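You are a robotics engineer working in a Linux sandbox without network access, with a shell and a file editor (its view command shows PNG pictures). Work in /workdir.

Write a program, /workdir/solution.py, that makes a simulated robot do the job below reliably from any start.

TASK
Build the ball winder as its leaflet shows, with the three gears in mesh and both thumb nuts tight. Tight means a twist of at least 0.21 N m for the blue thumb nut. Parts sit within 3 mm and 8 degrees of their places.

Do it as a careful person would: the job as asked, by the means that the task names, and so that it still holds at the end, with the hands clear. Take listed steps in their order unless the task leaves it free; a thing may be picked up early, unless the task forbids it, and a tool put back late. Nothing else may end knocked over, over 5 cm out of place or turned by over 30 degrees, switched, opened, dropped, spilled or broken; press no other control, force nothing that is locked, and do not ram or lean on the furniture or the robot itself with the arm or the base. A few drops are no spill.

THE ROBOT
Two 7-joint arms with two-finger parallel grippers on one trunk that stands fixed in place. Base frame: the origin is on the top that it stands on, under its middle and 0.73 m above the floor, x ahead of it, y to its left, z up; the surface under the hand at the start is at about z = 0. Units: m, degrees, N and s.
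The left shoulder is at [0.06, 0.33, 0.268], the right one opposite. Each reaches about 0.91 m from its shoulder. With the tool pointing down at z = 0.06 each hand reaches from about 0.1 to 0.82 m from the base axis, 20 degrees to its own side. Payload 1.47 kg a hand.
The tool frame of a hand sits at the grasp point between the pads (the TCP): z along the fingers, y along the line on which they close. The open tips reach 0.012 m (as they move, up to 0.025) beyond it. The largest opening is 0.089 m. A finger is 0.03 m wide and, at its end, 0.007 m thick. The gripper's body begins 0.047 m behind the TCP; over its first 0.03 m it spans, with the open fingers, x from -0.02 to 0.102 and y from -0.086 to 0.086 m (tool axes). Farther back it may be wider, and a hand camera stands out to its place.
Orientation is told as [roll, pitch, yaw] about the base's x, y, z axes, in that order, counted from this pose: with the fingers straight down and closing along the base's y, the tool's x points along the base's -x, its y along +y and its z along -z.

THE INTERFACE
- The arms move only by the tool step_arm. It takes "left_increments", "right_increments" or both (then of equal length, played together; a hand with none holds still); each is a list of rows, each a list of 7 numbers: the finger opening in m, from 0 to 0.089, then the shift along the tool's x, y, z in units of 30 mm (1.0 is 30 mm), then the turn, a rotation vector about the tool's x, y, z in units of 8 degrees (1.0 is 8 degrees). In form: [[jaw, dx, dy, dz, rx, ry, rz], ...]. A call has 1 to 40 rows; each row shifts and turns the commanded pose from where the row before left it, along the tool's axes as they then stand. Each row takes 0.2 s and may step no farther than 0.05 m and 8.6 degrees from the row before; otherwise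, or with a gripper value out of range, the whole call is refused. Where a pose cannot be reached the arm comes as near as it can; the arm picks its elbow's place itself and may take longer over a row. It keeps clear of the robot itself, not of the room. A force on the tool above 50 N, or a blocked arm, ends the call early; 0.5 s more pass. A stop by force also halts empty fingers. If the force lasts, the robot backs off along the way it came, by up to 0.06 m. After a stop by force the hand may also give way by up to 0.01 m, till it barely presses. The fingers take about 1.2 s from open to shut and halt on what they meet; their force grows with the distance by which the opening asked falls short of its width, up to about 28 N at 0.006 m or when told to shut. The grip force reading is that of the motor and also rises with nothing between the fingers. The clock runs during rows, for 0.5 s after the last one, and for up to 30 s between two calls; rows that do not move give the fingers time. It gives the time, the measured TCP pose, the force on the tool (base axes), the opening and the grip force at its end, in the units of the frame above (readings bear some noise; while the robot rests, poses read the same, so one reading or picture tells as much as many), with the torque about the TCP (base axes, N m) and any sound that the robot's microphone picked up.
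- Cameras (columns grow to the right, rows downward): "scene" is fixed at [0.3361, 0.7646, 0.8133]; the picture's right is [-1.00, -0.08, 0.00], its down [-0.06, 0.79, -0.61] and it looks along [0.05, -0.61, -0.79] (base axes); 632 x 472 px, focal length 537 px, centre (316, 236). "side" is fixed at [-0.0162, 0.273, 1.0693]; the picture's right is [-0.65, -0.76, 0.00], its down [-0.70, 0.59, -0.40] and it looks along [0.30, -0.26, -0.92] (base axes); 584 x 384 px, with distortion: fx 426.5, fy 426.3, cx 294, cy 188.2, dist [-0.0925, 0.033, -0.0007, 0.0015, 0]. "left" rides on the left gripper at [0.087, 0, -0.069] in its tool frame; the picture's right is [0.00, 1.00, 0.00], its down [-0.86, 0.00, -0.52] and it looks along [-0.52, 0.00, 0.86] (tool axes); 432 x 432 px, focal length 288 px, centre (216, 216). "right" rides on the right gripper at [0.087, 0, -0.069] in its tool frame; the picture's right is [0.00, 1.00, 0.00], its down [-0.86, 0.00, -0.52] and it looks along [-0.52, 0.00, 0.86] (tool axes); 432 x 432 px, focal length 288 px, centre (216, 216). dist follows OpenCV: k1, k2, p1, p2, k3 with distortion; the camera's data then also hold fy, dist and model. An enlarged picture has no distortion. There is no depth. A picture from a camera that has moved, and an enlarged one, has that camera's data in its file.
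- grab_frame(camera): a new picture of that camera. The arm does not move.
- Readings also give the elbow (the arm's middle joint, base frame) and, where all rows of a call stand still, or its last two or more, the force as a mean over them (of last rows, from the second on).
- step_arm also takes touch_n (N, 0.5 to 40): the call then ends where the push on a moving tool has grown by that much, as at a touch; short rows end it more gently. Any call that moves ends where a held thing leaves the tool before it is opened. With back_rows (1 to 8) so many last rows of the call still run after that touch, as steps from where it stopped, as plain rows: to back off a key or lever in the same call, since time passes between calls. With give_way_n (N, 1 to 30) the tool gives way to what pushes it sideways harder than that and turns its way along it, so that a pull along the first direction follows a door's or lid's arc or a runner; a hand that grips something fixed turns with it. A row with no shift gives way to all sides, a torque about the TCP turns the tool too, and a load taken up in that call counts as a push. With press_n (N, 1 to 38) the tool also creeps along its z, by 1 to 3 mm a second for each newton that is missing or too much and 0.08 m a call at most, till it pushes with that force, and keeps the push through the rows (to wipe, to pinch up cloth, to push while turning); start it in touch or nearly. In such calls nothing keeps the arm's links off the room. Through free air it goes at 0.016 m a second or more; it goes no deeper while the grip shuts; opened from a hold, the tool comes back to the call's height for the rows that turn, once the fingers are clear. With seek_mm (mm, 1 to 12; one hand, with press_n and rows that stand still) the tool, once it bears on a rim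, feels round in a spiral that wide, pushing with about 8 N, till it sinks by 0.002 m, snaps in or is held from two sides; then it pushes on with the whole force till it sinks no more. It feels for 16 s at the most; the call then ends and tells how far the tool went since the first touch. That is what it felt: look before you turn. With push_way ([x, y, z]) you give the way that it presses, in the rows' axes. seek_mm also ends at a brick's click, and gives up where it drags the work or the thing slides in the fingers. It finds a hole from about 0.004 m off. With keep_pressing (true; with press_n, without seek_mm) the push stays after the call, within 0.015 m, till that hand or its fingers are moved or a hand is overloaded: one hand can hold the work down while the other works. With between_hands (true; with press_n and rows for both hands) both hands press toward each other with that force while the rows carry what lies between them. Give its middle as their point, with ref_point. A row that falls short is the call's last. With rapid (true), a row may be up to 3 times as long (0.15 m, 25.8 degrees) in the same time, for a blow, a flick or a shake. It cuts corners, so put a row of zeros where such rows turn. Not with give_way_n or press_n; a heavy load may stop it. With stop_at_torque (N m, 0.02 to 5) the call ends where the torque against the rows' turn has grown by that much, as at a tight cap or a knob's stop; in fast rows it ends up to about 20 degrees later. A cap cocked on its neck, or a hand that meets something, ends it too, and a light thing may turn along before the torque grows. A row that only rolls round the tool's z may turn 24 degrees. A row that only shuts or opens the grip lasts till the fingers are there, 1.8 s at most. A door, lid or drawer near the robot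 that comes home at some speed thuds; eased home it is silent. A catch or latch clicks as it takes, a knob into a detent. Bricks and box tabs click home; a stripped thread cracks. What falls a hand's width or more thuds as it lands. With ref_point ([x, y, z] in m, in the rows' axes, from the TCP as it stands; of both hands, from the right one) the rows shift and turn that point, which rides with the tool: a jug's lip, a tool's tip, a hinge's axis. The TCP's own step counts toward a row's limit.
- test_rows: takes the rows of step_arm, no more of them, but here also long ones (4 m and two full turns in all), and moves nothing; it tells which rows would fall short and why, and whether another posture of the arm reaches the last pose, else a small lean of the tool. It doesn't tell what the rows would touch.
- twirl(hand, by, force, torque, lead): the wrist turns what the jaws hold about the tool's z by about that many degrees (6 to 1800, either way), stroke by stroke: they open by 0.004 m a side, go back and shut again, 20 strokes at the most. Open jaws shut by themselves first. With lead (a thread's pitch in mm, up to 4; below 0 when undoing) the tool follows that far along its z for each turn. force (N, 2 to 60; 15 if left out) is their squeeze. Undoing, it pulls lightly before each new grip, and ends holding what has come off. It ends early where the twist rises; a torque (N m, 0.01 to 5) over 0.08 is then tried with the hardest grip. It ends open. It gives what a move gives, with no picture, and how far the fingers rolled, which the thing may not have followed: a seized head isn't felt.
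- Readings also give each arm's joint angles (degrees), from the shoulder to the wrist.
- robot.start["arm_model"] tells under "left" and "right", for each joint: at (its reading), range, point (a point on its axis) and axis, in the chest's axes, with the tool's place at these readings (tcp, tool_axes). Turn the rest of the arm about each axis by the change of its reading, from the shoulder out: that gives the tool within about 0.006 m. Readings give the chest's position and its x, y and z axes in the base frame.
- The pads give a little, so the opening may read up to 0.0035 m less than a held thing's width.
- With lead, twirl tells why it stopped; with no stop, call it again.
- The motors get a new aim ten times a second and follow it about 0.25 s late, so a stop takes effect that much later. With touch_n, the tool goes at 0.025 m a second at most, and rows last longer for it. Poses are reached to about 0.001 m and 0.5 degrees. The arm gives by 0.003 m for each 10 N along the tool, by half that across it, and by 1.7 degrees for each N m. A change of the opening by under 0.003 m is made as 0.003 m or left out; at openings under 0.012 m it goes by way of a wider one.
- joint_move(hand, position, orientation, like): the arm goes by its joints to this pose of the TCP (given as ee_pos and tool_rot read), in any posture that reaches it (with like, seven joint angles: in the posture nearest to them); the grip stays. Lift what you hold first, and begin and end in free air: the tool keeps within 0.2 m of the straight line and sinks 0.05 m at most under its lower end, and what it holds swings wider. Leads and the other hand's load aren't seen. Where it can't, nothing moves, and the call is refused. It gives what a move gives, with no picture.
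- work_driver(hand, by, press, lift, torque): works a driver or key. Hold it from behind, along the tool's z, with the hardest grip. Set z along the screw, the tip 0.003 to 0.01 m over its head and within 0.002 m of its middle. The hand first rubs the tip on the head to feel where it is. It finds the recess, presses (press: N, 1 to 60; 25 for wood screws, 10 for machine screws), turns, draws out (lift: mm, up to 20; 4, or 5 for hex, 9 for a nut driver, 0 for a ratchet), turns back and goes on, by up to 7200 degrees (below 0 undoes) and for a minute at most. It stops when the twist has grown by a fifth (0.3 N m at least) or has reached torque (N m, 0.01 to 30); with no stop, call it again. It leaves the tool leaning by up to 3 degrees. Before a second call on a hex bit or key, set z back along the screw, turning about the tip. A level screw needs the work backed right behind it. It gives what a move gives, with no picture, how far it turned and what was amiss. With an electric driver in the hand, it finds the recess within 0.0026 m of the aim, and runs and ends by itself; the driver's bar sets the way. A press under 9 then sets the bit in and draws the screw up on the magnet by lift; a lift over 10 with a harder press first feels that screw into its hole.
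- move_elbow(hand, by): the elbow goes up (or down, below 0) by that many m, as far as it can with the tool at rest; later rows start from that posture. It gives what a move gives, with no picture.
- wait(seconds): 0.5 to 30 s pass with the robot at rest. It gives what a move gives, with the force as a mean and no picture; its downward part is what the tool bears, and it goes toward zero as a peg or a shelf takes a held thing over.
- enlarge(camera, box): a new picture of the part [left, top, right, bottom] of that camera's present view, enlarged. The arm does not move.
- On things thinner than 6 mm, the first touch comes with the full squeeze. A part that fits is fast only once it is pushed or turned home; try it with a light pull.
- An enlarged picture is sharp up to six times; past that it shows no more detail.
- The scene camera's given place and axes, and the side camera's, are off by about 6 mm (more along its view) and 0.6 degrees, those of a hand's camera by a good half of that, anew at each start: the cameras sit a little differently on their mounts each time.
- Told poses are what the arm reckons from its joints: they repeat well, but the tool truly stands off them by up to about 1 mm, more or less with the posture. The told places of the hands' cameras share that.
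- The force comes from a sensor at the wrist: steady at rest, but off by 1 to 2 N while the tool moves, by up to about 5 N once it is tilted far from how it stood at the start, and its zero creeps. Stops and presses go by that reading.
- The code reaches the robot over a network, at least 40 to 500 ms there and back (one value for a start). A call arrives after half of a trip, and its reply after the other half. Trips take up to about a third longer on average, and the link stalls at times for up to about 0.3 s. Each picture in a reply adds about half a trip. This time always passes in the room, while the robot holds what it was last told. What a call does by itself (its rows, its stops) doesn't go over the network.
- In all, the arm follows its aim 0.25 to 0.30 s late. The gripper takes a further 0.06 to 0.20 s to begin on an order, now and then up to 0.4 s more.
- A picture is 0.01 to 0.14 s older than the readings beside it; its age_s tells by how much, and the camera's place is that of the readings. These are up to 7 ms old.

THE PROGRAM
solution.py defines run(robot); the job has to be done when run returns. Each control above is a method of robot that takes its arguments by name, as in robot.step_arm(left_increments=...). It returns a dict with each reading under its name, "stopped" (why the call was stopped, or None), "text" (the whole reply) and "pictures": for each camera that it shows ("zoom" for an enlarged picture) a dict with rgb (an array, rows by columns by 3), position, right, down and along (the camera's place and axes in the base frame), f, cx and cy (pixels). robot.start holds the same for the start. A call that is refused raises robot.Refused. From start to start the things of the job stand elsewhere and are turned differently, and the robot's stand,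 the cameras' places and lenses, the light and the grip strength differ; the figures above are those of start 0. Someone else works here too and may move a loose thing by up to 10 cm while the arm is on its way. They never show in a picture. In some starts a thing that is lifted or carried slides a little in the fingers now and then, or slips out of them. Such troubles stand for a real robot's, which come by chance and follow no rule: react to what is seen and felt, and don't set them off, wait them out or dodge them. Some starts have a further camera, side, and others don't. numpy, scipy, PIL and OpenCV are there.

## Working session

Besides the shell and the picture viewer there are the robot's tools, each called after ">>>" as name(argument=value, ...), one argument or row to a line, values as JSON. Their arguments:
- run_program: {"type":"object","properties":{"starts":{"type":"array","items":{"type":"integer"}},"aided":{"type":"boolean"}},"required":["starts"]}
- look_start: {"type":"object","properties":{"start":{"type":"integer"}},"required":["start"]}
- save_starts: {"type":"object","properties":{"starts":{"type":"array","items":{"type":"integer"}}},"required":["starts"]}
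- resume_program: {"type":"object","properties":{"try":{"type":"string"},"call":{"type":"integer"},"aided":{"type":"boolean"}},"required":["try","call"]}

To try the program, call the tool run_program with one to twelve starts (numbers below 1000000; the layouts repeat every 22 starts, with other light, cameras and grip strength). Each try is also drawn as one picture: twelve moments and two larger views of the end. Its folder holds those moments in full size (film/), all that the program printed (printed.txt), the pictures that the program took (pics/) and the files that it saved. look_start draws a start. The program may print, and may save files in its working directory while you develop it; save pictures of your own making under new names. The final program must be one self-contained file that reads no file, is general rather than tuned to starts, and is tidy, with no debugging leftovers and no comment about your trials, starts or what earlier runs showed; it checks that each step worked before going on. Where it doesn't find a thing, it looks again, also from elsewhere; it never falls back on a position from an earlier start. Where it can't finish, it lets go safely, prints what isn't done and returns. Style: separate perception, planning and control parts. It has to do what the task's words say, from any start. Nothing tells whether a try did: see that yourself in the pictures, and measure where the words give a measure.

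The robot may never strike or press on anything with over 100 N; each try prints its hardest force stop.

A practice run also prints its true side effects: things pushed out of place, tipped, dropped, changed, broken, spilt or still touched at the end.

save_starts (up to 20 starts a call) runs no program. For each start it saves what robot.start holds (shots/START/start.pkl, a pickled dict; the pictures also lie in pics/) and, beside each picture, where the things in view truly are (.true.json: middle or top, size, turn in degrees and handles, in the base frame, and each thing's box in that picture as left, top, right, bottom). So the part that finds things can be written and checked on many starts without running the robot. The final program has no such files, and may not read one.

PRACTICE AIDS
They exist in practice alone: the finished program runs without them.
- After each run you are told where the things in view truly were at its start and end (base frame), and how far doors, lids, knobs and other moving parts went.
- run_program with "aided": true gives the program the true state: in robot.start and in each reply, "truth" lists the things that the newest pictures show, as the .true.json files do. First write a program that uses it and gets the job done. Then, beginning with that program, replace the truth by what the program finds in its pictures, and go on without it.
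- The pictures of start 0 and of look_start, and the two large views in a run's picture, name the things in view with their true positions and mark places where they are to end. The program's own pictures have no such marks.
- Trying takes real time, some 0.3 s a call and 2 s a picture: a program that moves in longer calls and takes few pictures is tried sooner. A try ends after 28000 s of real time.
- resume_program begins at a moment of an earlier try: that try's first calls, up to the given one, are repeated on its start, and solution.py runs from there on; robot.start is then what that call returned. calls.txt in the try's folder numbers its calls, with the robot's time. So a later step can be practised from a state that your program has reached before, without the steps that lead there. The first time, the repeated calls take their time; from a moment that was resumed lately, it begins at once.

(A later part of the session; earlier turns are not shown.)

View /tmp/m3.png

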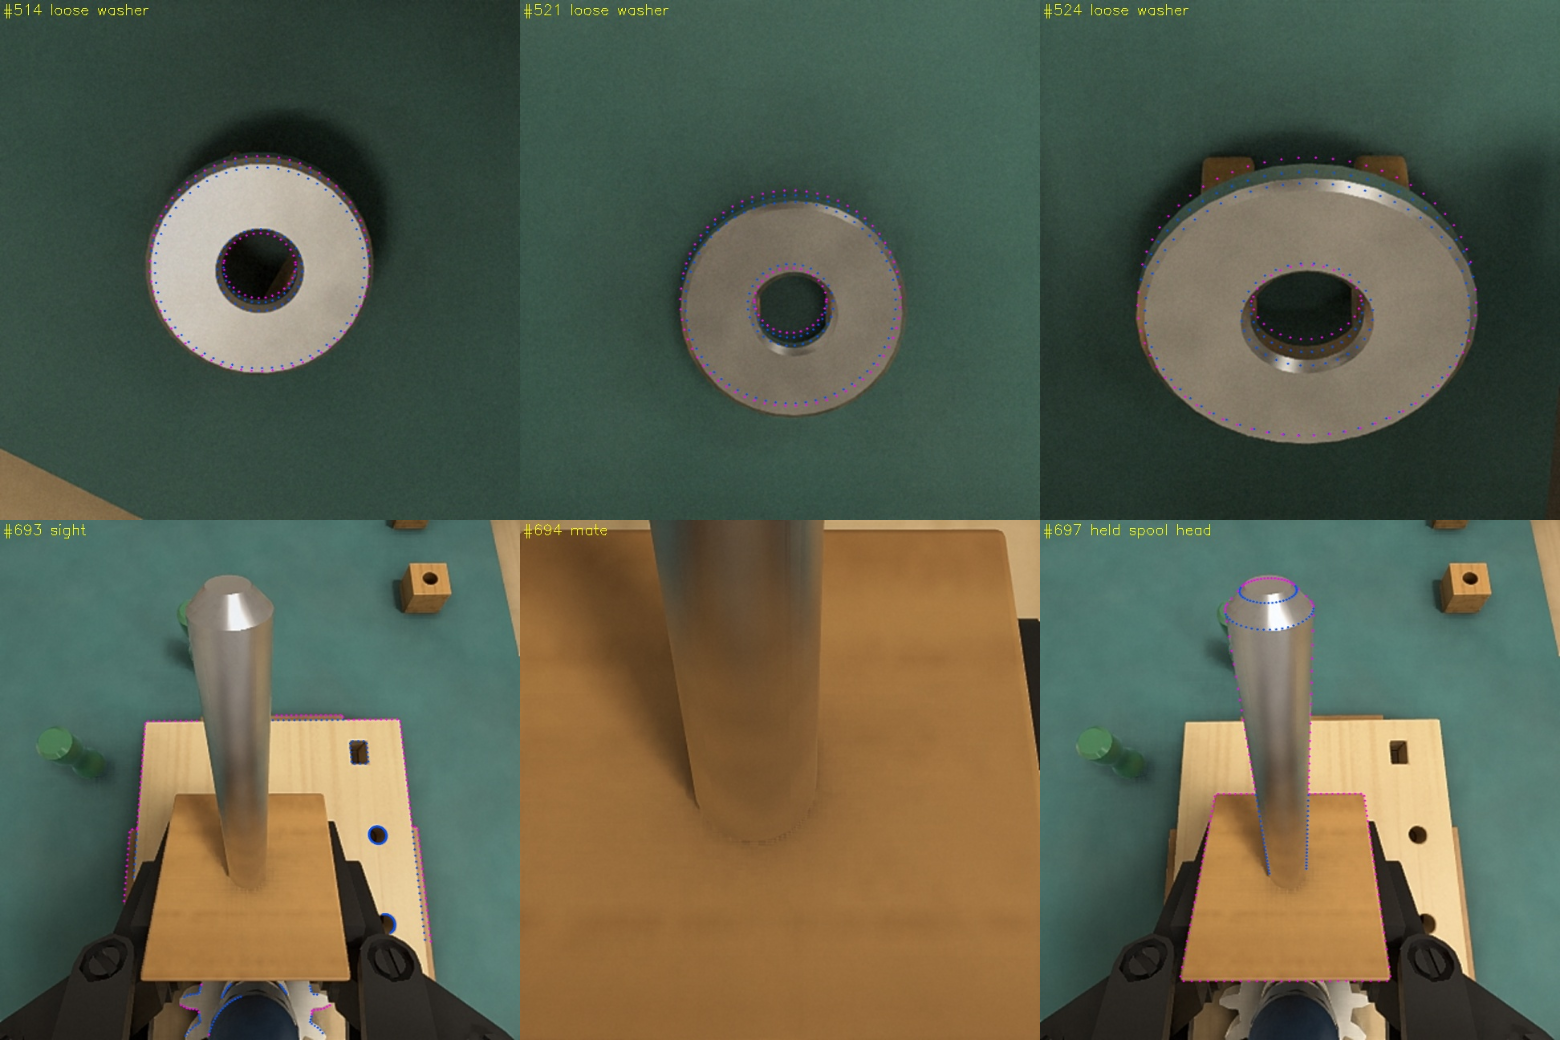

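```bash
cd /workdir/dev; wc -l src/*; cat src/12_kit.py; cat src/30_find.py
```

```text
    96 src/00_head.py
    52 src/01_dbg.py
   155 src/10_shapes.py
   196 src/12_kit.py
   266 src/20_view.py
   118 src/24_fit.py
   279 src/30_find.py
   127 src/32_bench.py
   115 src/50_arm.py
   116 src/52_clear.py
   173 src/54_route.py
   463 src/56_grips.py
    85 src/58_seats.py
   286 src/70_hand.py
   204 src/72_look.py
   232 src/74_handle.py
   242 src/80_job.py
  3205 total


def moved(corners, x=0.0, y=0.0, z=0.0):
    return corners + np.array([x, y, z]) * MM


def toothed_disc(teeth):
    """A gear's body: module 4, 12 mm thick, with a tooth on its x axis."""
    pitch = 2.0 * teeth
    flank = [(pitch - 6.5, 2.9), (pitch - 4.45, 2.91), (pitch - 0.4, 2.58), (pitch + 3.3, 0.95)]
    tooth = prism(flank + [(x, -y) for x, y in flank], 0.4, 12)
    return ([lathe((0.4, pitch - 4.45), (12, pitch - 4.45))]
            + [tooth @ turn(EZ, 360 * k / teeth).T for k in range(teeth)])


def annulus(*profile, count=32):
    """A ring with a convex section of (z, radius) pairs in mm, as a chain of convex pieces."""
    section = np.array([(radius, 0, z) for z, radius in profile]) * MM
    return [np.vstack([section @ turn(EZ, 360 * (k + end) / count).T for end in (0, 1)]) for k in range(count)]


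def wire_eye(z, radius, wire):
    """An upright ring of round wire."""
    section = [(wire * np.sin(a), radius + wire * np.cos(a)) for a in np.arange(16) * np.pi / 8]
    return [moved(piece @ turn(EX, 90).T, z=z) for piece in annulus(*section, count=12)]


@dataclass(frozen=True)
class Hold:
    """A stretch of a part's z axis where the fingers may close on it; sizes in mm."""
    bottom: float
    top: float
    width: float
    azimuths: tuple = tuple(range(0, 360, 15))   # of the tool's x axis; the pads close across it
    cost: float = 0.0
    spare: bool = False     # whether it is only for when no other will do


@dataclass(eq=False)
class Kind:
    """A sort of part.  Its z axis points up its bore or tenon, from the end that goes on first."""
    name: str
    count: int
    colour: str
    shape: Shape
    blocks: list
    holds: list
    rests: tuple            # tilts of its z axis at which it can come to rest, likeliest first
    period: float = 0.0     # it looks the same after this turn about z; 0 if it is round
    teeth: int = 0
    marker: Shape = None    # the piece of a gear that tells one tooth from the next
    body: Shape = None      # what has the part's colour, if it also has steel pieces
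    perches: tuple = (0.0,)     # heights in mm above the ground at which it may be kept
    stands: bool = True     # whether it can safely be stood on the mat
    guises: tuple = ()      # kinds of the same name: the part in a position that changes its looks

    def __post_init__(self):
        self.body = self.body or self.shape

    @property
    def lies(self):
        """The tilts at which it lies on its side."""
        return [tilt for tilt in self.rests if 35 < tilt < 110 and not self.teeth]


SLANT = 25.0
PIN_ON_HEAD = make_pose([0, 0, 56 * MM], turn(EY, SLANT))
PIN_ON_CRANK = make_pose([-41 * MM, 0, 12 * MM])
SQUARE = (0, 90, 180, 270)

BUSH = Kind("brass bush", 3, "brass",
            Shape([lathe((0, 12.4), (0.6, 13), (3.4, 13), (4, 12.4)),
                   lathe((4, 7), (29.4, 7), (30, 6.4))], [circle(4.2, 30), mouth(4.9)]),
            [drum(13, 0, 4), drum(7, 4, 30)], [Hold(5, 29.4, 14), Hold(0, 4, 26, spare=True)], (0, 24, 102, 180))
CRANK_PIN = moved(lathe((12, 3), (50.8, 3), (52, 1.8)), -41)
CRANK_GEAR = Kind("crank gear", 1, "red",
                  Shape(toothed_disc(28) + [lathe((12, 16), (24.8, 16)), CRANK_PIN], [circle(7.3, 24.8)]),
                  [drum(59.4, 0, 12), drum(16, 12, 25), drum(3, 12, 52, x=-41)],
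                  [Hold(12, 24.8, 32)], (0, 8, 160), 360, 28, Shape([CRANK_PIN]))
IDLER = Kind("idler gear", 1, "white",
             Shape(toothed_disc(14) + [lathe((12, 14), (24.8, 14))], [circle(7.3, 24.8)]),
             [drum(31.4, 0, 12), drum(14, 12, 25)],
             [Hold(12, 24.8, 28), Hold(0, 12, 61.5, tuple(np.arange(14) * 360 / 14), cost=8)],
             (0, 15, 180, 90), 360 / 14, 14)
SQUARE_HUB = np.vstack([box((-12, 12), (-12, 12), (12, 26.2)), rectangle(10.5, 10.5, 27.7)])
SPOOL_GEAR = Kind("spool gear", 1, "black",
                  Shape(toothed_disc(12) + [SQUARE_HUB], [circle(7.25, 27.7)]),
                  [drum(27.4, 0, 12), slab((-12, 12), (-12, 12), (12, 28))],
                  [Hold(12, 26.2, 24, SQUARE), Hold(0, 12, 53.2, tuple(range(15, 360, 30)), cost=8)],
                  (0, 17, 180, 90), 90, 12, Shape([SQUARE_HUB]))
WASHER_RING = annulus((0, 12.4), (0.6, 13), (2.4, 13), (3, 12.4), (3, 5.05), (2.25, 4.3), (0.75, 4.3), (0, 5.05))
EDGEWISE = make_pose([0, 1.5 * MM, 13 * MM], turn(EX, 90))
WASHER_CREST = [apply(EDGEWISE, piece) for piece in annulus((0, 12.3), (0.6, 13), (2.4, 13), (3, 12.3))[3:13]]
WASHER_ON_EDGE = Kind("washer", 2, "steel",
                      Shape(WASHER_CREST, mirrors=[apply(EDGEWISE, piece) for piece in WASHER_RING]),
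                      [drum(13, 0, 3).at(EDGEWISE)], [], (0, 20, 35), 180, body=Shape(WASHER_CREST), stands=False)
WASHER = Kind("washer", 2, "steel", Shape(WASHER_RING), [drum(13, 0, 3)],
              [Hold(-5, 3, 26), Hold(1, 7, 26, cost=3), Hold(-7, 6, 26, spare=True)], (0, 20),
              perches=(8.0, 0.0), guises=(WASHER_ON_EDGE,))
NUT = Kind("thumb nut", 2, "blue",
           Shape([lathe((0, 8.6), (5.8, 8.6)), lathe((5.8, 14.5), (19.3, 14.5), (20.6, 12.5), (21.5, 9))],
                 [mouth(4.6)]),
           [drum(9, 0, 6), drum(15, 6, 21.5)], [Hold(3, 19.3, 29)], (0, 20, 42, 90, 180))
CRANK_GRIP = Kind("crank grip", 1, "brown",
                  Shape([lathe((0, 7.9), (12.5, 7.9)), lathe((12.5, 11), (50, 11), (55, 7))], [mouth(4)]),
                  [drum(8, 0, 12.5), drum(11, 12.5, 55)], [Hold(12.5, 50, 22)], (0, 90))
HEAD_BLOCK = np.vstack([rectangle(18.9, 18.9, 0.3),
                        apply(PIN_ON_HEAD, rectangle(18.9 / np.cos(np.radians(SLANT)), 18.9, 0))])
HEAD = Kind("spool head", 1, "wood",
            Shape([HEAD_BLOCK, apply(PIN_ON_HEAD, lathe((-1, 4), (56.2, 4), (57.7, 2.5)))]),
            [slab((-19, 19), (-19, 19), (0, 50)), slab((-21, 21), (-19, 19), (-14, 0)).at(PIN_ON_HEAD),
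             drum(4, 0, 58).at(PIN_ON_HEAD)],
            [Hold(0, 56, 38, (0, 180)), Hold(0, 47, 38, (90, 270))], (0, 15, 90), 360,
            body=Shape([HEAD_BLOCK]))
DISC = Kind("spool disc", 1, "red",
            Shape([lathe((0, 40), (4.2, 40), count=64), lathe((4.2, 11), (19.6, 11))], [circle(4.25, 19.6)]),
            [drum(40, 0, 4.5), drum(11, 4.5, 20)], [Hold(4.5, 19.6, 22), Hold(-4, 8, 80, cost=8)], (0, 11, 152, 180))
SPOOL = Kind("winding spool", 1, "cream",
             Shape([lathe((0, 16.05), (40.5, 16.05), (71.8, 14.6), (77, 11))], [mouth(5)]),
             [drum(16, 0, 77)], [Hold(0, 44, 32)], (0, 90, 180))
GUIDE_FOOT = rounded_box(8, 6, 1, 15, 44.8)
GUIDE = Kind("yarn guide", 1, "black",
             Shape([box((-6, 6), (-4, 4), (0, 15)), GUIDE_FOOT] + wire_eye(128, 8, 1.3),
                   mirrors=[lathe((44.8, 2), (120, 2), count=12)]),
             [slab((-6, 6), (-4, 4), (0, 15)), slab((-8, 8), (-6, 6), (15, 45)),
              drum(2, 45, 120), slab((-10, 10), (-2, 2), (118, 138))],
             [Hold(15, 44, 16, (90, 270)), Hold(15, 44, 12, (0, 180), 0.5),
              Hold(47, 95, 4, tuple(range(0, 360, 30)), 3, spare=True)], (0, 90), 180,
             body=Shape([GUIDE_FOOT]), perches=(2.0,))
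GUIDE_STAND = Kind("guide's stand", 1, "wood", Shape([box((-13.8, 13.8), (-11.8, 11.8), (-2, 14.5))]),
                   [slab((-14, 14), (-12, 12), (-2, 15))], [], (0,), 180)
POST_BODY = [lathe((15, 8), (18.3, 8), (22.9, 5.7)), lathe((22.9, 5.7), (35, 5.7)),
             lathe((35, 5.7), (39, 8), (49, 8), (51, 6))]
POST = Kind("tension post", 2, "green", Shape([lathe((0, 3.2), (0.8, 4), (15, 4))] + POST_BODY),
            [drum(4, 0, 15), drum(8, 15, 51)], [Hold(36, 49, 16)], (0, 90, 180),
            body=Shape(POST_BODY), stands=False)
STAND = Kind("wooden stand", 2, "wood",
             Shape([box((-11.7, 11.7), (-11.7, 11.7), (0, 16.8))], [circle(4.6, 16.8)]),
             [slab((-12, 12), (-12, 12), (0, 17))], [], (0,), 90)
KINDS = (CRANK_GEAR, DISC, IDLER, SPOOL_GEAR, WASHER, NUT, BUSH, HEAD, SPOOL, CRANK_GRIP, POST, STAND, GUIDE)

# The base's frame: the middle of the board's top, y along the board toward the crank.
CRANK_AXLE, IDLER_AXLE, SPOOL_AXLE = (10.05, 71.85, 46.4), (10.05, -12.9, 46.4), (10.05, -65.7, 29.2)
AXLES = (CRANK_AXLE, IDLER_AXLE, SPOOL_AXLE)    # x, y and height in mm
POST_HOLES, GUIDE_HOLE = ((-52, -40), (-52, -82)), (-46, -126)
CLEATS = ([((70.5 * side, 78.4 * side), (-87.2, 87.2), (-20, -12.8)) for side in (1, -1)]
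          + [((-42.1, 42.1), (145.5 * side, 153.4 * side), (-20, -12.8)) for side in (1, -1)])
AXLES_SHAPE = Shape([moved(lathe((0, 3.95), (top - 1, 3.95), (top, 2.95)), x, y) for x, y, top in AXLES])
BASE_SHAPE = Shape(
    [box((-69.9, 69.9), (-144.9, 144.9), (-19.5, 0))] + [box(*cleat) for cleat in CLEATS] + AXLES_SHAPE.solids,
    [moved(circle(4.4, 0), *hole) for hole in POST_HOLES] + [moved(rectangle(4.4, 6.4, 0), *GUIDE_HOLE)],
    spacing=3 * MM)
BASE_BLOCKS = ([slab((-70, 70), (-145, 145), (-20, 0))] + [slab(*cleat) for cleat in CLEATS]
               + [drum(4, 0, top, x, y) for x, y, top in AXLES])
TABLE_LEVEL, MAT_LEVEL, BOARD_LEVEL = 0.0, 9.3 * MM, 29.2 * MM

# How widely each material's tint scatters, and its colours from shade to full light.
MATERIALS = {
    "mat": (0.018, (54, 80, 74), (85, 127, 120), (110, 162, 154)),
    "table": (0.016, (110, 90, 60), (209, 184, 139), (248, 232, 182), (255, 255, 212)),
    "board": (0.016, (177, 152, 106), (236, 217, 161), (255, 255, 205)),
    "wood": (0.035, (78, 58, 30), (135, 101, 56), (215, 168, 104)),
    "cream": (0.022, (81, 78, 60), (200, 188, 154), (250, 244, 206), (255, 255, 252)),
    "white": (0.022, (70, 71, 60), (180, 176, 158), (246, 246, 230), (255, 255, 255)),
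    "steel": (0.025, (120, 116, 108), (190, 190, 184), (255, 255, 255)),
    "black": (0.04, (15, 16, 14), (46, 46, 42), (84, 83, 78)),
    "brown": (0.04, (36, 27, 18), (70, 51, 34), (132, 96, 71)),
    "red": (0.035, (90, 48, 24), (158, 94, 59), (207, 135, 95)),
    "brass": (0.07, (58, 42, 3), (123, 90, 21), (240, 215, 120)),
    "green": (0.055, (30, 56, 37), (59, 95, 63), (108, 155, 112)),
    "blue": (0.04, (24, 42, 53), (62, 97, 129), (103, 136, 168)),
}
GLOSSY = ("brass", "green", "blue", "black")
BACKDROPS = (("mat",), ("table",), ("mat", "table", "board"))

# What stands round the base, in the base's frame.
LEAFLET_SHAPE = Shape([np.array([(x, y, z) for y in (-211, 211)
                                 for x, z in ((220, -20), (373, 245), (420, -20))]) * MM], spacing=50 * MM)
GROUND_BLOCKS = [slab((-160, 425), (-430, 430), (-60, -19.9)), slab((-1000, 1000), (-1000, 1000), (-200, -29.2))]
ROOM_BLOCKS = [slab((425, 1000), (-1000, 1000), (-200, 2000)),
               slab((-1000, 1000), (-1500, -610), (-200, 2000)),
               Block(make_pose([0.383, 0, 0.0625], turn(EY, 30)), (0.1, 0.212, 0.156))]
MAT_AREA = ((-0.16, 0.425), (-0.43, 0.43))
BOARD_AREA = ((-0.07, 0.07), (-0.145, 0.145))
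BENCH_AREA = ((-0.33, 0.42), (-0.585, 0.66))


def beyond(area, base, points):
    """How far each point lies outside a rectangle of the base's frame; below zero inside."""
    local = apply(inverse(base), points)[..., :2]
    return np.max(np.abs(local - np.mean(area, 1)) - np.ptp(area, 1) / 2, -1)


def ground_level(base, points):
    return np.select([beyond(BOARD_AREA, base, points) < 0, beyond(MAT_AREA, base, points) < 0],
                     [BOARD_LEVEL, MAT_LEVEL], TABLE_LEVEL)


GOOD_SCORE, FAIR_SCORE = 0.45, 0.3


@dataclass
class Sighting:
    """A pose that explains some pictures, and how well it does, from 0 to 1."""
    pose: np.ndarray
    score: float
    support: float = 0.0        # the share of its edges that the pictures show


def resting_turns(kind, tilt):
    """Orientations in which the part may lie with its axis tilted this much."""
    headings = (0,) if tilt in (0, 180) else range(0, 360, 18 if tilt > 30 else 45)
    if kind.teeth:
        spins = np.linspace(0, 360 / kind.teeth, 6 if tilt == 0 else 3 if tilt < 30 else 1, endpoint=False)
    else:
        spins = np.arange(0, max(kind.period, 1), 15 if tilt < 30 else 90)
    return [turn(EZ, h) @ turn(EY, tilt) @ turn(EZ, spin - h * (tilt < 30))
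            for h in headings for spin in spins]


class SilhouetteSearch:
    """Slides a part's silhouette over the patches of its colour round a place in several views."""
    CELL = 1.2 * MM

    def __init__(self, kind, place, radius, views, screens, ground):
        self.shape, self.body, self.place, self.ground = kind.shape, kind.body, place, ground
        self.half = int(1.4 * kind.body.reach / self.CELL)
        self.slack = int((1.3 * radius + 0.02 + 0.6 * kind.body.reach) / self.CELL)
        steps = np.arange(-radius, radius + MM, 1.5 * MM)
        self.grid = np.array(list(itertools.product(place[0] + steps, place[1] + steps,
                                                    np.array(kind.perches) * MM)))
        self.patches = [self._patch(view, kind.colour, screens) for view in views]

    def _patch(self, view, colour, screens):
        zoom = 1 / (view.scale(self.place) * self.CELL)
        evidence = (view.likeness(colour) - 0.5) * view.free(screens, self.ground(self.place))
        evidence = cv2.GaussianBlur(evidence, (0, 0), 0.4 / zoom)
        side = 2 * (self.half + self.slack) + 1
        corner = side // 2 - zoom * view.project(self.place)
        return view, zoom, cv2.warpAffine(evidence, np.column_stack([zoom * np.eye(2), corner]), (side, side))

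    def best_pose(self, matrix):
        """The best resting pose with this orientation, and its evidence."""
        corners = (self.body.corners - self.body.middle) @ matrix.T
        feet = (self.shape.corners - self.body.middle) @ matrix.T
        feet = feet[feet[:, 2] < feet[:, 2].min() + BOARD_LEVEL]
        feet = feet[::len(feet) // 60 + 1]
        heights = (self.ground(self.grid[:, None] + feet) - feet[:, 2]).max(1)
        middles = self.grid + heights[:, None] * EZ
        reference = np.append(self.place[:2], np.median(heights))
        total = np.zeros(len(middles))
        for view, zoom, patch in self.patches:
            pixels = (view.project(reference + corners) - view.project(reference)) * zoom + self.half
            stamp = np.zeros((2 * self.half + 1,) * 2, np.uint8)
            for solid in np.split(pixels, np.cumsum([len(s) for s in self.body.solids[:-1]])):
                paint_hull(stamp, solid)
            sums = cv2.matchTemplate(patch, stamp.astype(np.float32), cv2.TM_CCORR)
            at = (view.project(middles) - view.project(self.place)) * zoom + self.slack
            at = np.clip(at.round().astype(int), 0, 2 * self.slack)
            total += sums[at[:, 1], at[:, 0]]
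        best = total.argmax()
        return make_pose(middles[best] - matrix @ self.body.middle, matrix), total[best]


def edge_support(shape, pose, views, screens):
    return Fit(shape, pose, views, spread(1, 1, 1, 1), screens).refine(0.5).support


def hole_evidence(shape, pose, views, screens):
    """From -1 to 1: how well the views show the holes that they ought to."""
    met = []
    for view in views:
        edges = expected_edges(view, shape, pose, screens_before(view, shape, pose, screens))
        if shape.on_rim[edges.index].any():
            confidence = find_edges(view, edges, max(2.0, 0.8 * MM * view.scale(pose[:3, 3])))[1]
            met += list(confidence[shape.on_rim[edges.index]])
    return (2 * sum(met) - len(met)) / (len(met) + 20)


def colour_share(kind, pose, views, screens):
    """How much of the part's silhouette has its colour, and how much of a band around it."""
    inside, around, ground = [], [], apply(pose, kind.body.corners)[:, 2].min()
    for view in views:
        free, likeness = view.free(screens, ground), view.likeness(kind.colour)
        covered = view.mask(screens_before(view, kind.shape, pose, screens), 1.5 * MM, ground + 5 * MM)
        body = view.mask([(kind.body, pose)])
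        near, far = (view.mask([(kind.shape, pose)], grow) for grow in (1.5 * MM, 5 * MM))
        inside.append(likeness[body & ~covered])
        around.append(likeness[far & ~near & free])
    return tuple(float(np.concatenate(shares + [[0]]).mean()) for shares in (inside, around))


def settle(kind, pose, views, screens, doubt, reach=3.0):
    """Fit a part to the views from a guess that is good to about reach mm, and rate the result."""
    doubt = doubt if kind.period else np.append(doubt[:5], 1e-6)
    coarse, fine = ([r for r in reaches if r <= reach] for reaches in ((5, 4, 3, 2.5, 2), (1, 1, 0.7, 0.5)))
    fit = Fit(kind.shape, pose, views, doubt, screens)
    fit.refine(*coarse, colour=kind.colour, body=kind.body)
    fit.search(np.minimum(2 * doubt, spread(1.5, 1.5, 0, 0))).refine(*fine)
    lying = abs(pose[2, 2]) < 0.5
    for slide in (0, 5, -5, 10, -10)[:5 if lying else 1] if coarse else ():
        if fit.support < 0.55:
            guess = pose @ make_pose(slide * MM * EZ)
            plain = Fit(kind.shape, guess, views, doubt, screens).refine(*coarse, *fine)
            fit = max(fit, plain, key=lambda f: f.support)
    inside, around = colour_share(kind, fit.pose, views, screens)
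    return Sighting(fit.pose, float(np.sqrt(fit.support) * max(inside - around, 0)), fit.support)


def turned_to_marker(kind, pose, views, screens):
    """A gear turned by whole teeth to where the views speak most for its marker, or least against it."""
    def evidence(teeth):
        fit = Fit(kind.marker, spun(pose, pitch * teeth), views, spread(1, 1, 1, 1), screens).refine(0.5)
        return (fit.support - 0.35) * fit.seen - 3 * MM * min(abs(teeth), 3)

    pitch = 360 / kind.teeth
    count = round(kind.period / pitch)
    return spun(pose, pitch * max(np.arange(count) - count // 2, key=evidence))


def settle_turned(kind, pose, views, screens, doubt, reach):
    """Fit a part as settle does; a gear, or a guide that lies, may also have been turned by any angle."""
    found = settle(kind, pose, views, screens, doubt, reach)
    for quarter in (1, -1, 2) if kind.teeth else ():
        if found.support < 0.6:
            other = settle(kind, spun(pose, quarter * 90 / kind.teeth), views, screens, doubt, reach)
            found = max(found, other, key=lambda sighting: sighting.support)
    if kind is GUIDE and found.score > 0.1 and found.pose[2, 2] < 0.8:
        others = [settle(kind, spun(found.pose, roll), views, screens, doubt, reach) for roll in range(0, 180, 30)]
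        found = max(found, *others, key=lambda sighting: sighting.support)
    if kind.marker and found.score > 0:
        pose = turned_to_marker(kind, found.pose, views, screens)
        found = settle(kind, pose, views, screens, spread(1, 1, 2, 2), 0.7)
    return found


def views_of(place, views, most=4):
    """The views that show a place best, none of them hidden there."""
    def off_centre(view):
        return distance(view.project(place), view.size / 2)

    def shows(view):
        pixel = view.project(place)
        return view.inside(pixel, 4) and not view.hidden[int(pixel[1]), int(pixel[0])]

    return sorted(filter(shows, views), key=off_centre)[:most]


def locate(kind, place, radius, views, screens, ground, tilts=None, sure=0.62):
    """The best explanation of the views by a part that rests round a place, with one of some tilts."""
    search = SilhouetteSearch(kind, place, radius, views, screens, ground)
    guesses = []
    for tilt in tilts or kind.rests:
        ranked = sorted((search.best_pose(m) for m in resting_turns(kind, tilt)), key=lambda g: -g[1])
        lead = ranked[0][0]
        axis = 0 if kind.period == 360 and not kind.teeth else 2
        rivals = [g for g in ranked if angle_between(g[0][:3, axis], lead[:3, axis]) > 70]
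        guesses.append((tilt, ranked[:1] + rivals[:1]))
    most = max(family[0][1] for _, family in guesses)
    best = Sighting(guesses[0][1][0][0], 0.0)
    for tilt, family in guesses:
        doubt = spread(4, 0.5, 0.7, 10) if tilt in (0, 180) else spread(4, 4, 8, 10)
        for pose, evidence in family:
            if evidence > max(0.6 * most - 10, 0):
                found = settle(kind, pose, views, screens, doubt)
                found.score *= 0.75 if found.pose[2, 2] < -0.5 else 1
                best = max(best, found, key=lambda sighting: sighting.score)
        if best.score > sure:
            break
    return settle_turned(kind, best.pose, views, screens, spread(1, 1, 2, 2), 0.7) if kind.marker else best


def fit_in_hand(kind, view, in_hand, depth, screens):
    """The pose of a part between the pads, or None if the view does not show it well enough.

    The pads hold it at a depth along the fingers; it may have slid and turned a little.
    """
    pads, guess = view.tool @ make_pose(depth * EZ), view.tool @ in_hand
    doubt = np.array([1 * MM, 1 * MM, 2 * MM, *np.radians([0.7, 3, 1.5 if kind.period else 0.3])])

    def fit_from(pose, slack=1):
        return Fit(kind.shape, pose, [view], slack * doubt, screens, pads, wobble=0)

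    def nearby(pose):
        return fit_from(pose).search(spread(2, 3, 0, 0)).refine(1, 1, 0.7, 0.5, 0.3)

    def slid(pose):
        return nearby(fit_from(pose, 4).search(np.array([8 * MM, 0, 12 * MM, 0, 0.1, 0])).refine(2, 1.5, 1).pose)

    def tipped(angle):
        return turned(guess, turn(pads[:3, 1], angle), pads[:3, 3])

    spins = [spun(guess, a * 90 / kind.teeth) for a in (1, -1, 2)] if kind.teeth else []
    trials = ([(nearby, pose, 0.75) for pose in (*spins, tipped(4), tipped(-4))]
              + [(slid, pose, 0.58) for pose in (guess, *spins, *map(tipped, (10, -10, 20, -20, 35, -35)))])
    best = nearby(guess)
    for method, pose, enough in trials:
        if best.support < enough:
            fit = method(pose)
            chance = 0.03 + 0.004 * angle_between(fit.pose[:3, 2], best.pose[:3, 2]) + 4 * MM / (fit.seen + MM)
            best = fit if fit.support > best.support + chance else best
    if kind is CRANK_GEAR:
        best = nearby(turned_to_marker(kind, best.pose, [view], screens))
    unscreened = Fit(kind.shape, best.pose, [view], doubt).refine(0.5)
    return best.pose if best.support > 0.4 and best.seen > 0.5 * unscreened.seen else None


class GroundMap:
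    """What the views say about each spot of the bench; ground gives the level under any points."""

    def __init__(self, frame, xs, ys, cell, ground):
        self.cell = cell
        x, y = np.meshgrid(np.arange(*xs, cell), np.arange(*ys, cell), indexing="ij")
        self.points = apply(frame, np.stack([x, y, np.zeros_like(x)], -1))
        self.points[..., 2] = np.maximum(ground(self.points), MAT_LEVEL)

    def likeness(self, material, height, views, screens=()):
        """The mean likeness at a height over the ground, less where few views see a spot, and their number."""
        total, count = np.zeros((2, *self.points.shape[:2]), np.float32)
        for view in views:
            pixels = view.project(self.points + height * EZ)
            inside, likeness = view.inside(pixels), sample(view.likeness(material), pixels)
            for level in np.unique(self.points[inside, 2]):
                free = view.free(screens, level, 2 * MM).astype(np.float32)
                seen = sample(free, pixels) * (inside & (self.points[..., 2] == level))
                total += seen * likeness
                count += seen
        return total / (count + 0.5), count

    def likely_places(self, kind, views, screens):
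        """Places where the colour and size of a patch suit the part, the likeliest first."""
        height = min(kind.body.middle[2], 25 * MM)
        likeness = self.likeness(kind.colour, height, views, screens)[0]
        size = max(kind.body.high[0], 8 * MM) / self.cell
        peaks = cv2.GaussianBlur(likeness, (0, 0), 0.55 * size) - cv2.GaussianBlur(likeness, (0, 0), 1.8 * size)
        while peaks.max() > 0.08:
            index = np.unravel_index(peaks.argmax(), peaks.shape)
            yield self.points[index] + height * EZ
            cv2.circle(peaks, (int(index[1]), int(index[0])), int(size + 6 * MM / self.cell), 0, -1)


def find_base(view):
    """The pose of the board-sized gap in the mat, or None.  The cleats hold the base with its holes to the front."""
    bench = GroundMap(np.eye(4), (0.0, 0.8), (-0.6, 0.6), 4 * MM, lambda points: BOARD_LEVEL)
    mat, seen = bench.likeness("mat", 0, [view])
    evidence = (0.5 - 1.5 * mat) * seen
    spots = np.moveaxis(np.indices((101, 101)) - 50, 0, -1) * bench.cell
    guesses = []
    for yaw in range(-90, 90, 4):
        outside = beyond(BOARD_AREA, make_pose(matrix=turn(EZ, yaw)), np.dstack([spots, 0 * spots[..., 0]]))
        stamp = (outside < 0) - 2.0 * ((outside > 10 * MM) & (outside < 35 * MM))
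        sums = cv2.filter2D(evidence, -1, stamp / np.abs(stamp).sum(), borderType=cv2.BORDER_CONSTANT)
        index = np.unravel_index(sums.argmax(), sums.shape)
        guesses.append((sums[index], yaw, bench.points[index]))
    _, yaw, middle = max(guesses, key=lambda guess: guess[0])
    fit = Fit(BASE_SHAPE, make_pose(middle, turn(EZ, yaw)), [view], spread(10, 8, 0.1, 5))
    if fit.refine(12, 10, 8, 6, 4, colour="mat").refine(3, 2, 1).support < 0.4:
        return None
    return make_pose([*fit.pose[:2, 3], BOARD_LEVEL], turn(EZ, heading(fit.pose[:3, 0])))


def calibrate(optics, views):
    """Fit the base and the camera's mount together.  Returns whether that worked."""
    random = np.random.default_rng(0)
    for attempt in range(8):
        fit = Fit(BASE_SHAPE, optics.base, views, spread(20, 3, 0.1, 5), calibrating=True)
        fit.values[6:9] = random.normal(0, 2 * MM, 3) * (attempt > 0)
        fit.refine(20, 16, 12, 10, 8, 6, 4, 3, colour="mat").refine(2, 2, 1.5, 1, 1, 0.7, 0.5, 0.5)
        if fit.support > 0.65:
            optics.mount, optics.base = optics.mount @ fit.mount_change, fit.pose
            views = [view.renewed() for view in views]
            optics.balance_on_mat(views)
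            note('axles', edge_support(AXLES_SHAPE, optics.base, views, []), edge_support(AXLES_SHAPE, spun(optics.base, 180), views, []))  #DBG
            return edge_support(AXLES_SHAPE, optics.base, views, []) > 0.3
    return False
```

```bash
cd /workdir/dev; cat src/80_job.py; cat ed.py; cat e32.py
```

```text
# =============================================================================
# JOB
# =============================================================================

class Job:
    """Works through the leaflet."""
    PATIENCE = 16       # attempts at one step

    def __init__(self, robot):
        self.rig = Rig(robot)
        self.bench, self.hands = self.rig.bench, self.rig.hands
        self.shoves = []

    def free_hand(self, name):
        """The hand of this name, with the other one out of its way."""
        self.hands[name].other.park()
        return self.hands[name]

    def hand_near(self, place):
        return self.free_hand("left" if place[1] > 0 else "right")

    def spaces(self, part):
        return {name: hand.space(part) for name, hand in self.hands.items()}

    def get_ready(self):
        for hand in self.hands.values():
            hand.park()
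        views = []
        for name in HANDS:
            hand = self.free_hand(name)
            views += find_bearings(hand) + survey(hand)
        self.bench.base = hand.optics.base
        self.bench.take_stock(views)
        for kind, s, al in LOG: note('stock', kind.name, '%.2f' % s.score, fmt(s.pose), al)  #DBG
        for kind in self.bench.missing():
            self.search(kind, views)

    # ---- parts that are not where they were

    def outlooks(self, kind):
        """More and more pictures: first round where a part of this kind was last, then all over the bench."""
        place = self.bench.traces.get(kind.name)
        if place is not None:
            place = np.append(place[:2], MAT_LEVEL)
            hand = self.hand_near(place)
            yield look_around(hand, place, 0.03, 3, close=False)
            for angle in range(0, 360, 120):
                aside = place + turn(EZ, angle) @ EX * 0.11
                yield look_around(hand, aside, 0.03, 2, close=False)
        for shift in ((0, 0), (-0.06, -0.09), (0.05, 0.09)):
            for name in HANDS:
                yield survey(self.free_hand(name), shift)

    def search(self, kind, views=()):
        """Look for a missing part till it is found.  Returns whether it was."""
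        note('search', kind.name)  #DBG
        views, mirages = list(views), []
        for more in itertools.chain([[]], self.outlooks(kind)):
            views += more
            for guise in (kind, *kind.guises) if len(views) > 1 else ():
                for sighting in self.bench.candidates(guise, views)[:2]:
                    part = Part(guise, sighting.pose)
                    note('   candidate %.2f' % sighting.score, fmt(part.pose), '' if guise is kind else 'GUISE')  #DBG
                    scores = [score for other, score in mirages
                              if other.kind is guise and distance(other.middle, part.middle) < 0.02]
                    if sighting.score > max(scores, default=0.12) + 0.03:
                        if study(self.hand_near(part.middle), part, least=FAIR_SCORE if guise is kind else GOOD_SCORE):
                            self.bench.add(part)
                            return True
                        mirages.append((part, sighting.score))
        return False

    def still_there(self, hand, part):
        """From above a part, check on it and on its neighbours.  Returns whether the plan for it holds."""
        bench, wide = self.bench, hand.picture()
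        gone = [other for other in bench.in_state("loose")
                if distance(other.middle, part.middle) < 0.18 and bench.gone_from(wide, other)]
        if not gone:
            views = [hand.close_up(part.outline)] if wide.inside(wide.project(part.outline)).all() else []
            doubtful = part.doubtful or part.tilt > 2 and not part.views
            before, part.doubtful = part.pose, False
            if not doubtful and not views:
                return True
            if not doubtful and remeasure(hand, part, part.views + views):
                part.views = part.views[-3:] + views
                return distance(before[:3, 3], part.pose[:3, 3]) < 5 * MM
            if study(hand, part, views):
                return False
        for other in gone or [part]:
            note('gone', other.kind.name, fmt(other.pose)); show(wide, [other.piece], 'gone')  #DBG
            bench.lose(other, other.middle)
        for other in gone:
            self.search(other.kind)
        return False

    # ---- one step

    def plan(self, step):
        """The best transfer of a part to the step's seat or, failing that, toward it."""
        bench, seat = self.bench, step.seat(self.bench)
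        steepest = 0 if step.kind is NUT else 180
        parts = bench.of_kind(step.kind, "loose")
        on_seat = [part for part in parts if distance(part.middle[:2], seat.poses[0][:2, 3]) < 20 * MM]
        errands = [Errand(self.spaces(part), part) for part in on_seat or parts]
        handicaps = {name: 3 * max(hand.misfits - hand.other.misfits, 0) for name, hand in self.hands.items()}
        for limit, fine in ((EASY, False), (NEVER, False), (NEVER, True)):
            for errand in errands:
                errand.limit, errand.fine, errand.handicaps = limit, fine, handicaps
            transfers = [transfer for errand in errands if (transfer := errand.to(seat, steepest))]
            if transfers:
                return min(transfers, key=lambda transfer: transfer.cost), True
            for errand in errands:
                if transfer := errand.by_way_of(free_spots(bench, errand.part), seat, steepest):
                    return transfer, False
        for errand in errands:
            self.make_room(errand.part)
        raise Trouble(f"there is no way to take the {step.kind.name}")

    def make_room(self, part):
        """Look anew at a part that cannot be taken and at its neighbours; the next time, shove it into the open."""
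        for hand in self.hands.values():
            hand.barred.clear()
        neighbours = [other for other in self.bench.in_state("loose") if other is not part and not part.hemmed
                      and cdist(other.outline, part.outline).min() < 0.04]
        for other in [part] + neighbours:
            if not study(self.hand_near(other.middle), other):
                self.bench.lose(other, other.middle)
                self.search(other.kind)
        if part.hemmed and part in self.bench.parts and (shove := plan_shove(self.spaces(part), part, self.shoves)):
            self.shoves.append(shove)
            note('SHOVE', part.kind.name, shove.hand, fmt(shove.start), np.round(shove.approach, 2), mm(shove.way))  #DBG
            push_free(self.free_hand(shove.hand), part, shove)
        part.hemmed = True

    def already_in_place(self, step):
        """Whether a part that got away has ended up right on the step's seat."""
        for part in self.bench.of_kind(step.kind, "loose") if step.kind is not NUT else ():
            pose = step.seated(step.home_pose(self.bench, part.pose), part.pose)
            if pose is not None and part.views:
                part.pose, part.state = pose, "fitted"
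                return True
        return False

    def attempt(self, step):
        """Get on with a step.  Returns whether it is done."""
        if self.bench.in_state("held"):
            raise Trouble("a hand is not free")
        if step.kind in self.bench.missing():
            self.search(step.kind)
        if not self.bench.of_kind(step.kind, "loose"):
            raise Impasse(f"the {step.kind.name} is nowhere to be seen")
        if self.already_in_place(step):
            return True
        transfer, direct = self.plan(step)
        hand = self.free_hand(transfer.hand)
        note('plan', step.title, hand.name, 'direct' if direct else 'STAGED', 'cost %.1f' % transfer.cost, fmt(transfer.in_part))  #DBG
        with hand.venture(transfer.pick.contact):
            hand.travel(transfer.pick.posture)
        hand.set_jaw(transfer.width + JAW_PLAY)
        if not self.still_there(hand, transfer.part):
            return False
        take(hand, transfer)
        if direct:
            set_in(hand, step)
        else:
            transfer.part.stopovers.append(transfer.seat.poses[0])
            set_down(hand, transfer.seat)
        return direct

    def lay_aside(self, hand):
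        """Put down what a hand holds, in a free spot."""
        load = hand.load
        kind, spots = load.part.kind, free_spots(self.bench, load.part, 6)
        seats = (standing_seats(kind, spots[:3])
                 + [seat for tilt in kind.lies for seat in resting_seats(kind, spots[:3], tilt)]
                 + [seat_as_held(kind, spot, load.in_hand, load.width) for spot in spots])
        seat = next(filter(hand.visit, seats), None)
        if seat is None:
            raise Trouble(f"there is no room to put the {kind.name} down")
        set_down(hand, seat)

    def recover(self):
        """Leave both hands empty and up in the air."""
        for hand in self.hands.values():
            for attempt in range(4):
                try:
                    if attempt % 2:
                        hand.step_aside()
                    hand.rise()
                    if hand.load:
                        self.lay_aside(hand)
                    break
                except Trouble as trouble:
                    note('RECOVER', trouble)  #DBG
                    continue

    def check_seat(self, step):
        """After a part was lost over its seat, look whether it is caught there."""
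        bench, kind = self.bench, step.kind
        home, place = step.home_pose(bench, np.eye(4)), bench.traces[kind.name]
        if distance(place[:2], home[:2, 3]) < 0.06:
            if part := find_on_seat(self.hand_near(place), kind, Seat([home], step.entry * MM, home[:3, 2])):
                bench.add(part)

    def carry_out(self, step):
        note('=====', step.title)  #DBG
        last = "it was not got into place"
        for _ in range(self.PATIENCE):
            try:
                if self.attempt(step):
                    return
            except Trouble as trouble:
                note('TROUBLE', trouble)  #DBG
                last = str(trouble)
                self.recover()
                if isinstance(trouble, Dropped):
                    self.check_seat(step)
        raise Impasse(last)

    def stand_back(self):
        self.recover()
        for hand in self.hands.values():
            try:
                hand.park()
            except Trouble as trouble:
                print(f"The {hand.name} arm is not parked: {trouble}")


def run(robot):
    job, done = Job(robot), 0
    try:
        job.get_ready()
        for step in STEPS:
            job.carry_out(step)
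            done += 1
        print("The ball winder is built.")
    except Exception as reason:     # whatever it is, the hands still have to let go
        if not isinstance(reason, (Trouble, Impasse)): import traceback; note('CRASH', traceback.format_exc()); traceback.print_exc()  #DBG
        print(f"Stopped: {reason}.  Not done: {', '.join(step.title for step in STEPS[done:])}.")
    job.stand_back()
def sub(f,a,b,n=1):
    f='/workdir/dev/src/'+f
    s=open(f).read(); assert s.count(a)>=1,(f,a[:60]); assert n!=1 or s.count(a)==1,('many',f,a[:60]); open(f,'w').write(s.replace(a,b))
def between(f,a,b,new):
    f='/workdir/dev/src/'+f
    s=open(f).read(); i=s.index(a); j=s.index(b,i) if b else len(s); open(f,'w').write(s[:i]+new+s[j:])
from ed import *
sub('56_grips.py','''    Ways to take the part up that cost more than the limit are left out.  A fine search tries
    many more grips, for a part that is hemmed in.
    """

    def __init__(self, spaces, part):
        self.spaces, self.part, self.limit, self.fine = spaces, part, NEVER, False
''','''    Ways to take the part up that cost more than the limit are left out; a hand's handicap adds
    to their cost.  A fine search tries many more grips, for a part that is hemmed in.
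    """

    def __init__(self, spaces, part):
        self.spaces, self.part, self.limit, self.fine = spaces, part, NEVER, False
        self.handicaps = dict.fromkeys(spaces, 0)
''')
sub('56_grips.py','''.estimate(grip.at(azimuth), grip.width)
                 for azimuth in self._takes''','''.estimate(grip.at(azimuth), grip.width) + self.handicaps[hand]
                 for azimuth in self._takes''')
sub('70_hand.py','''        self.barred = []                            # tool poses at which something went wrong
''','''        self.barred = []                            # tool poses at which something went wrong
        self.misfits = 0                            # how often it could not get a part onto its seat
''')
sub('74_handle.py','''            raise Trouble(f"the camera does not show how the {kind.name} is held")''','''            hand.misfits += 1
            raise Trouble(f"the camera does not show how the {kind.name} is held")''')
sub('74_handle.py','''    raise Trouble(f"the {kind.name} does not go on")''','''    hand.misfits += 1
    raise Trouble(f"the {kind.name} does not go on")''')
sub('80_job.py','''        for limit, fine in ((EASY, False), (NEVER, False), (NEVER, True)):
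            for errand in errands:
                errand.limit, errand.fine = limit, fine
''','''        handicaps = {name: 3 * hand.misfits for name, hand in self.hands.items()}
        handicaps = {name: handicap - min(handicaps.values()) for name, handicap in handicaps.items()}
        for limit, fine in ((EASY, False), (NEVER, False), (NEVER, True)):
            for errand in errands:
                errand.limit, errand.fine, errand.handicaps = limit, fine, handicaps
''')
sub('80_job.py','''        handicaps = {name: 3 * hand.misfits for name, hand in self.hands.items()}
        handicaps = {name: handicap - min(handicaps.values()) for name, handicap in handicaps.items()}
''','''        handicaps = {name: 3 * max(hand.misfits - hand.other.misfits, 0) for name, hand in self.hands.items()}
''')
```

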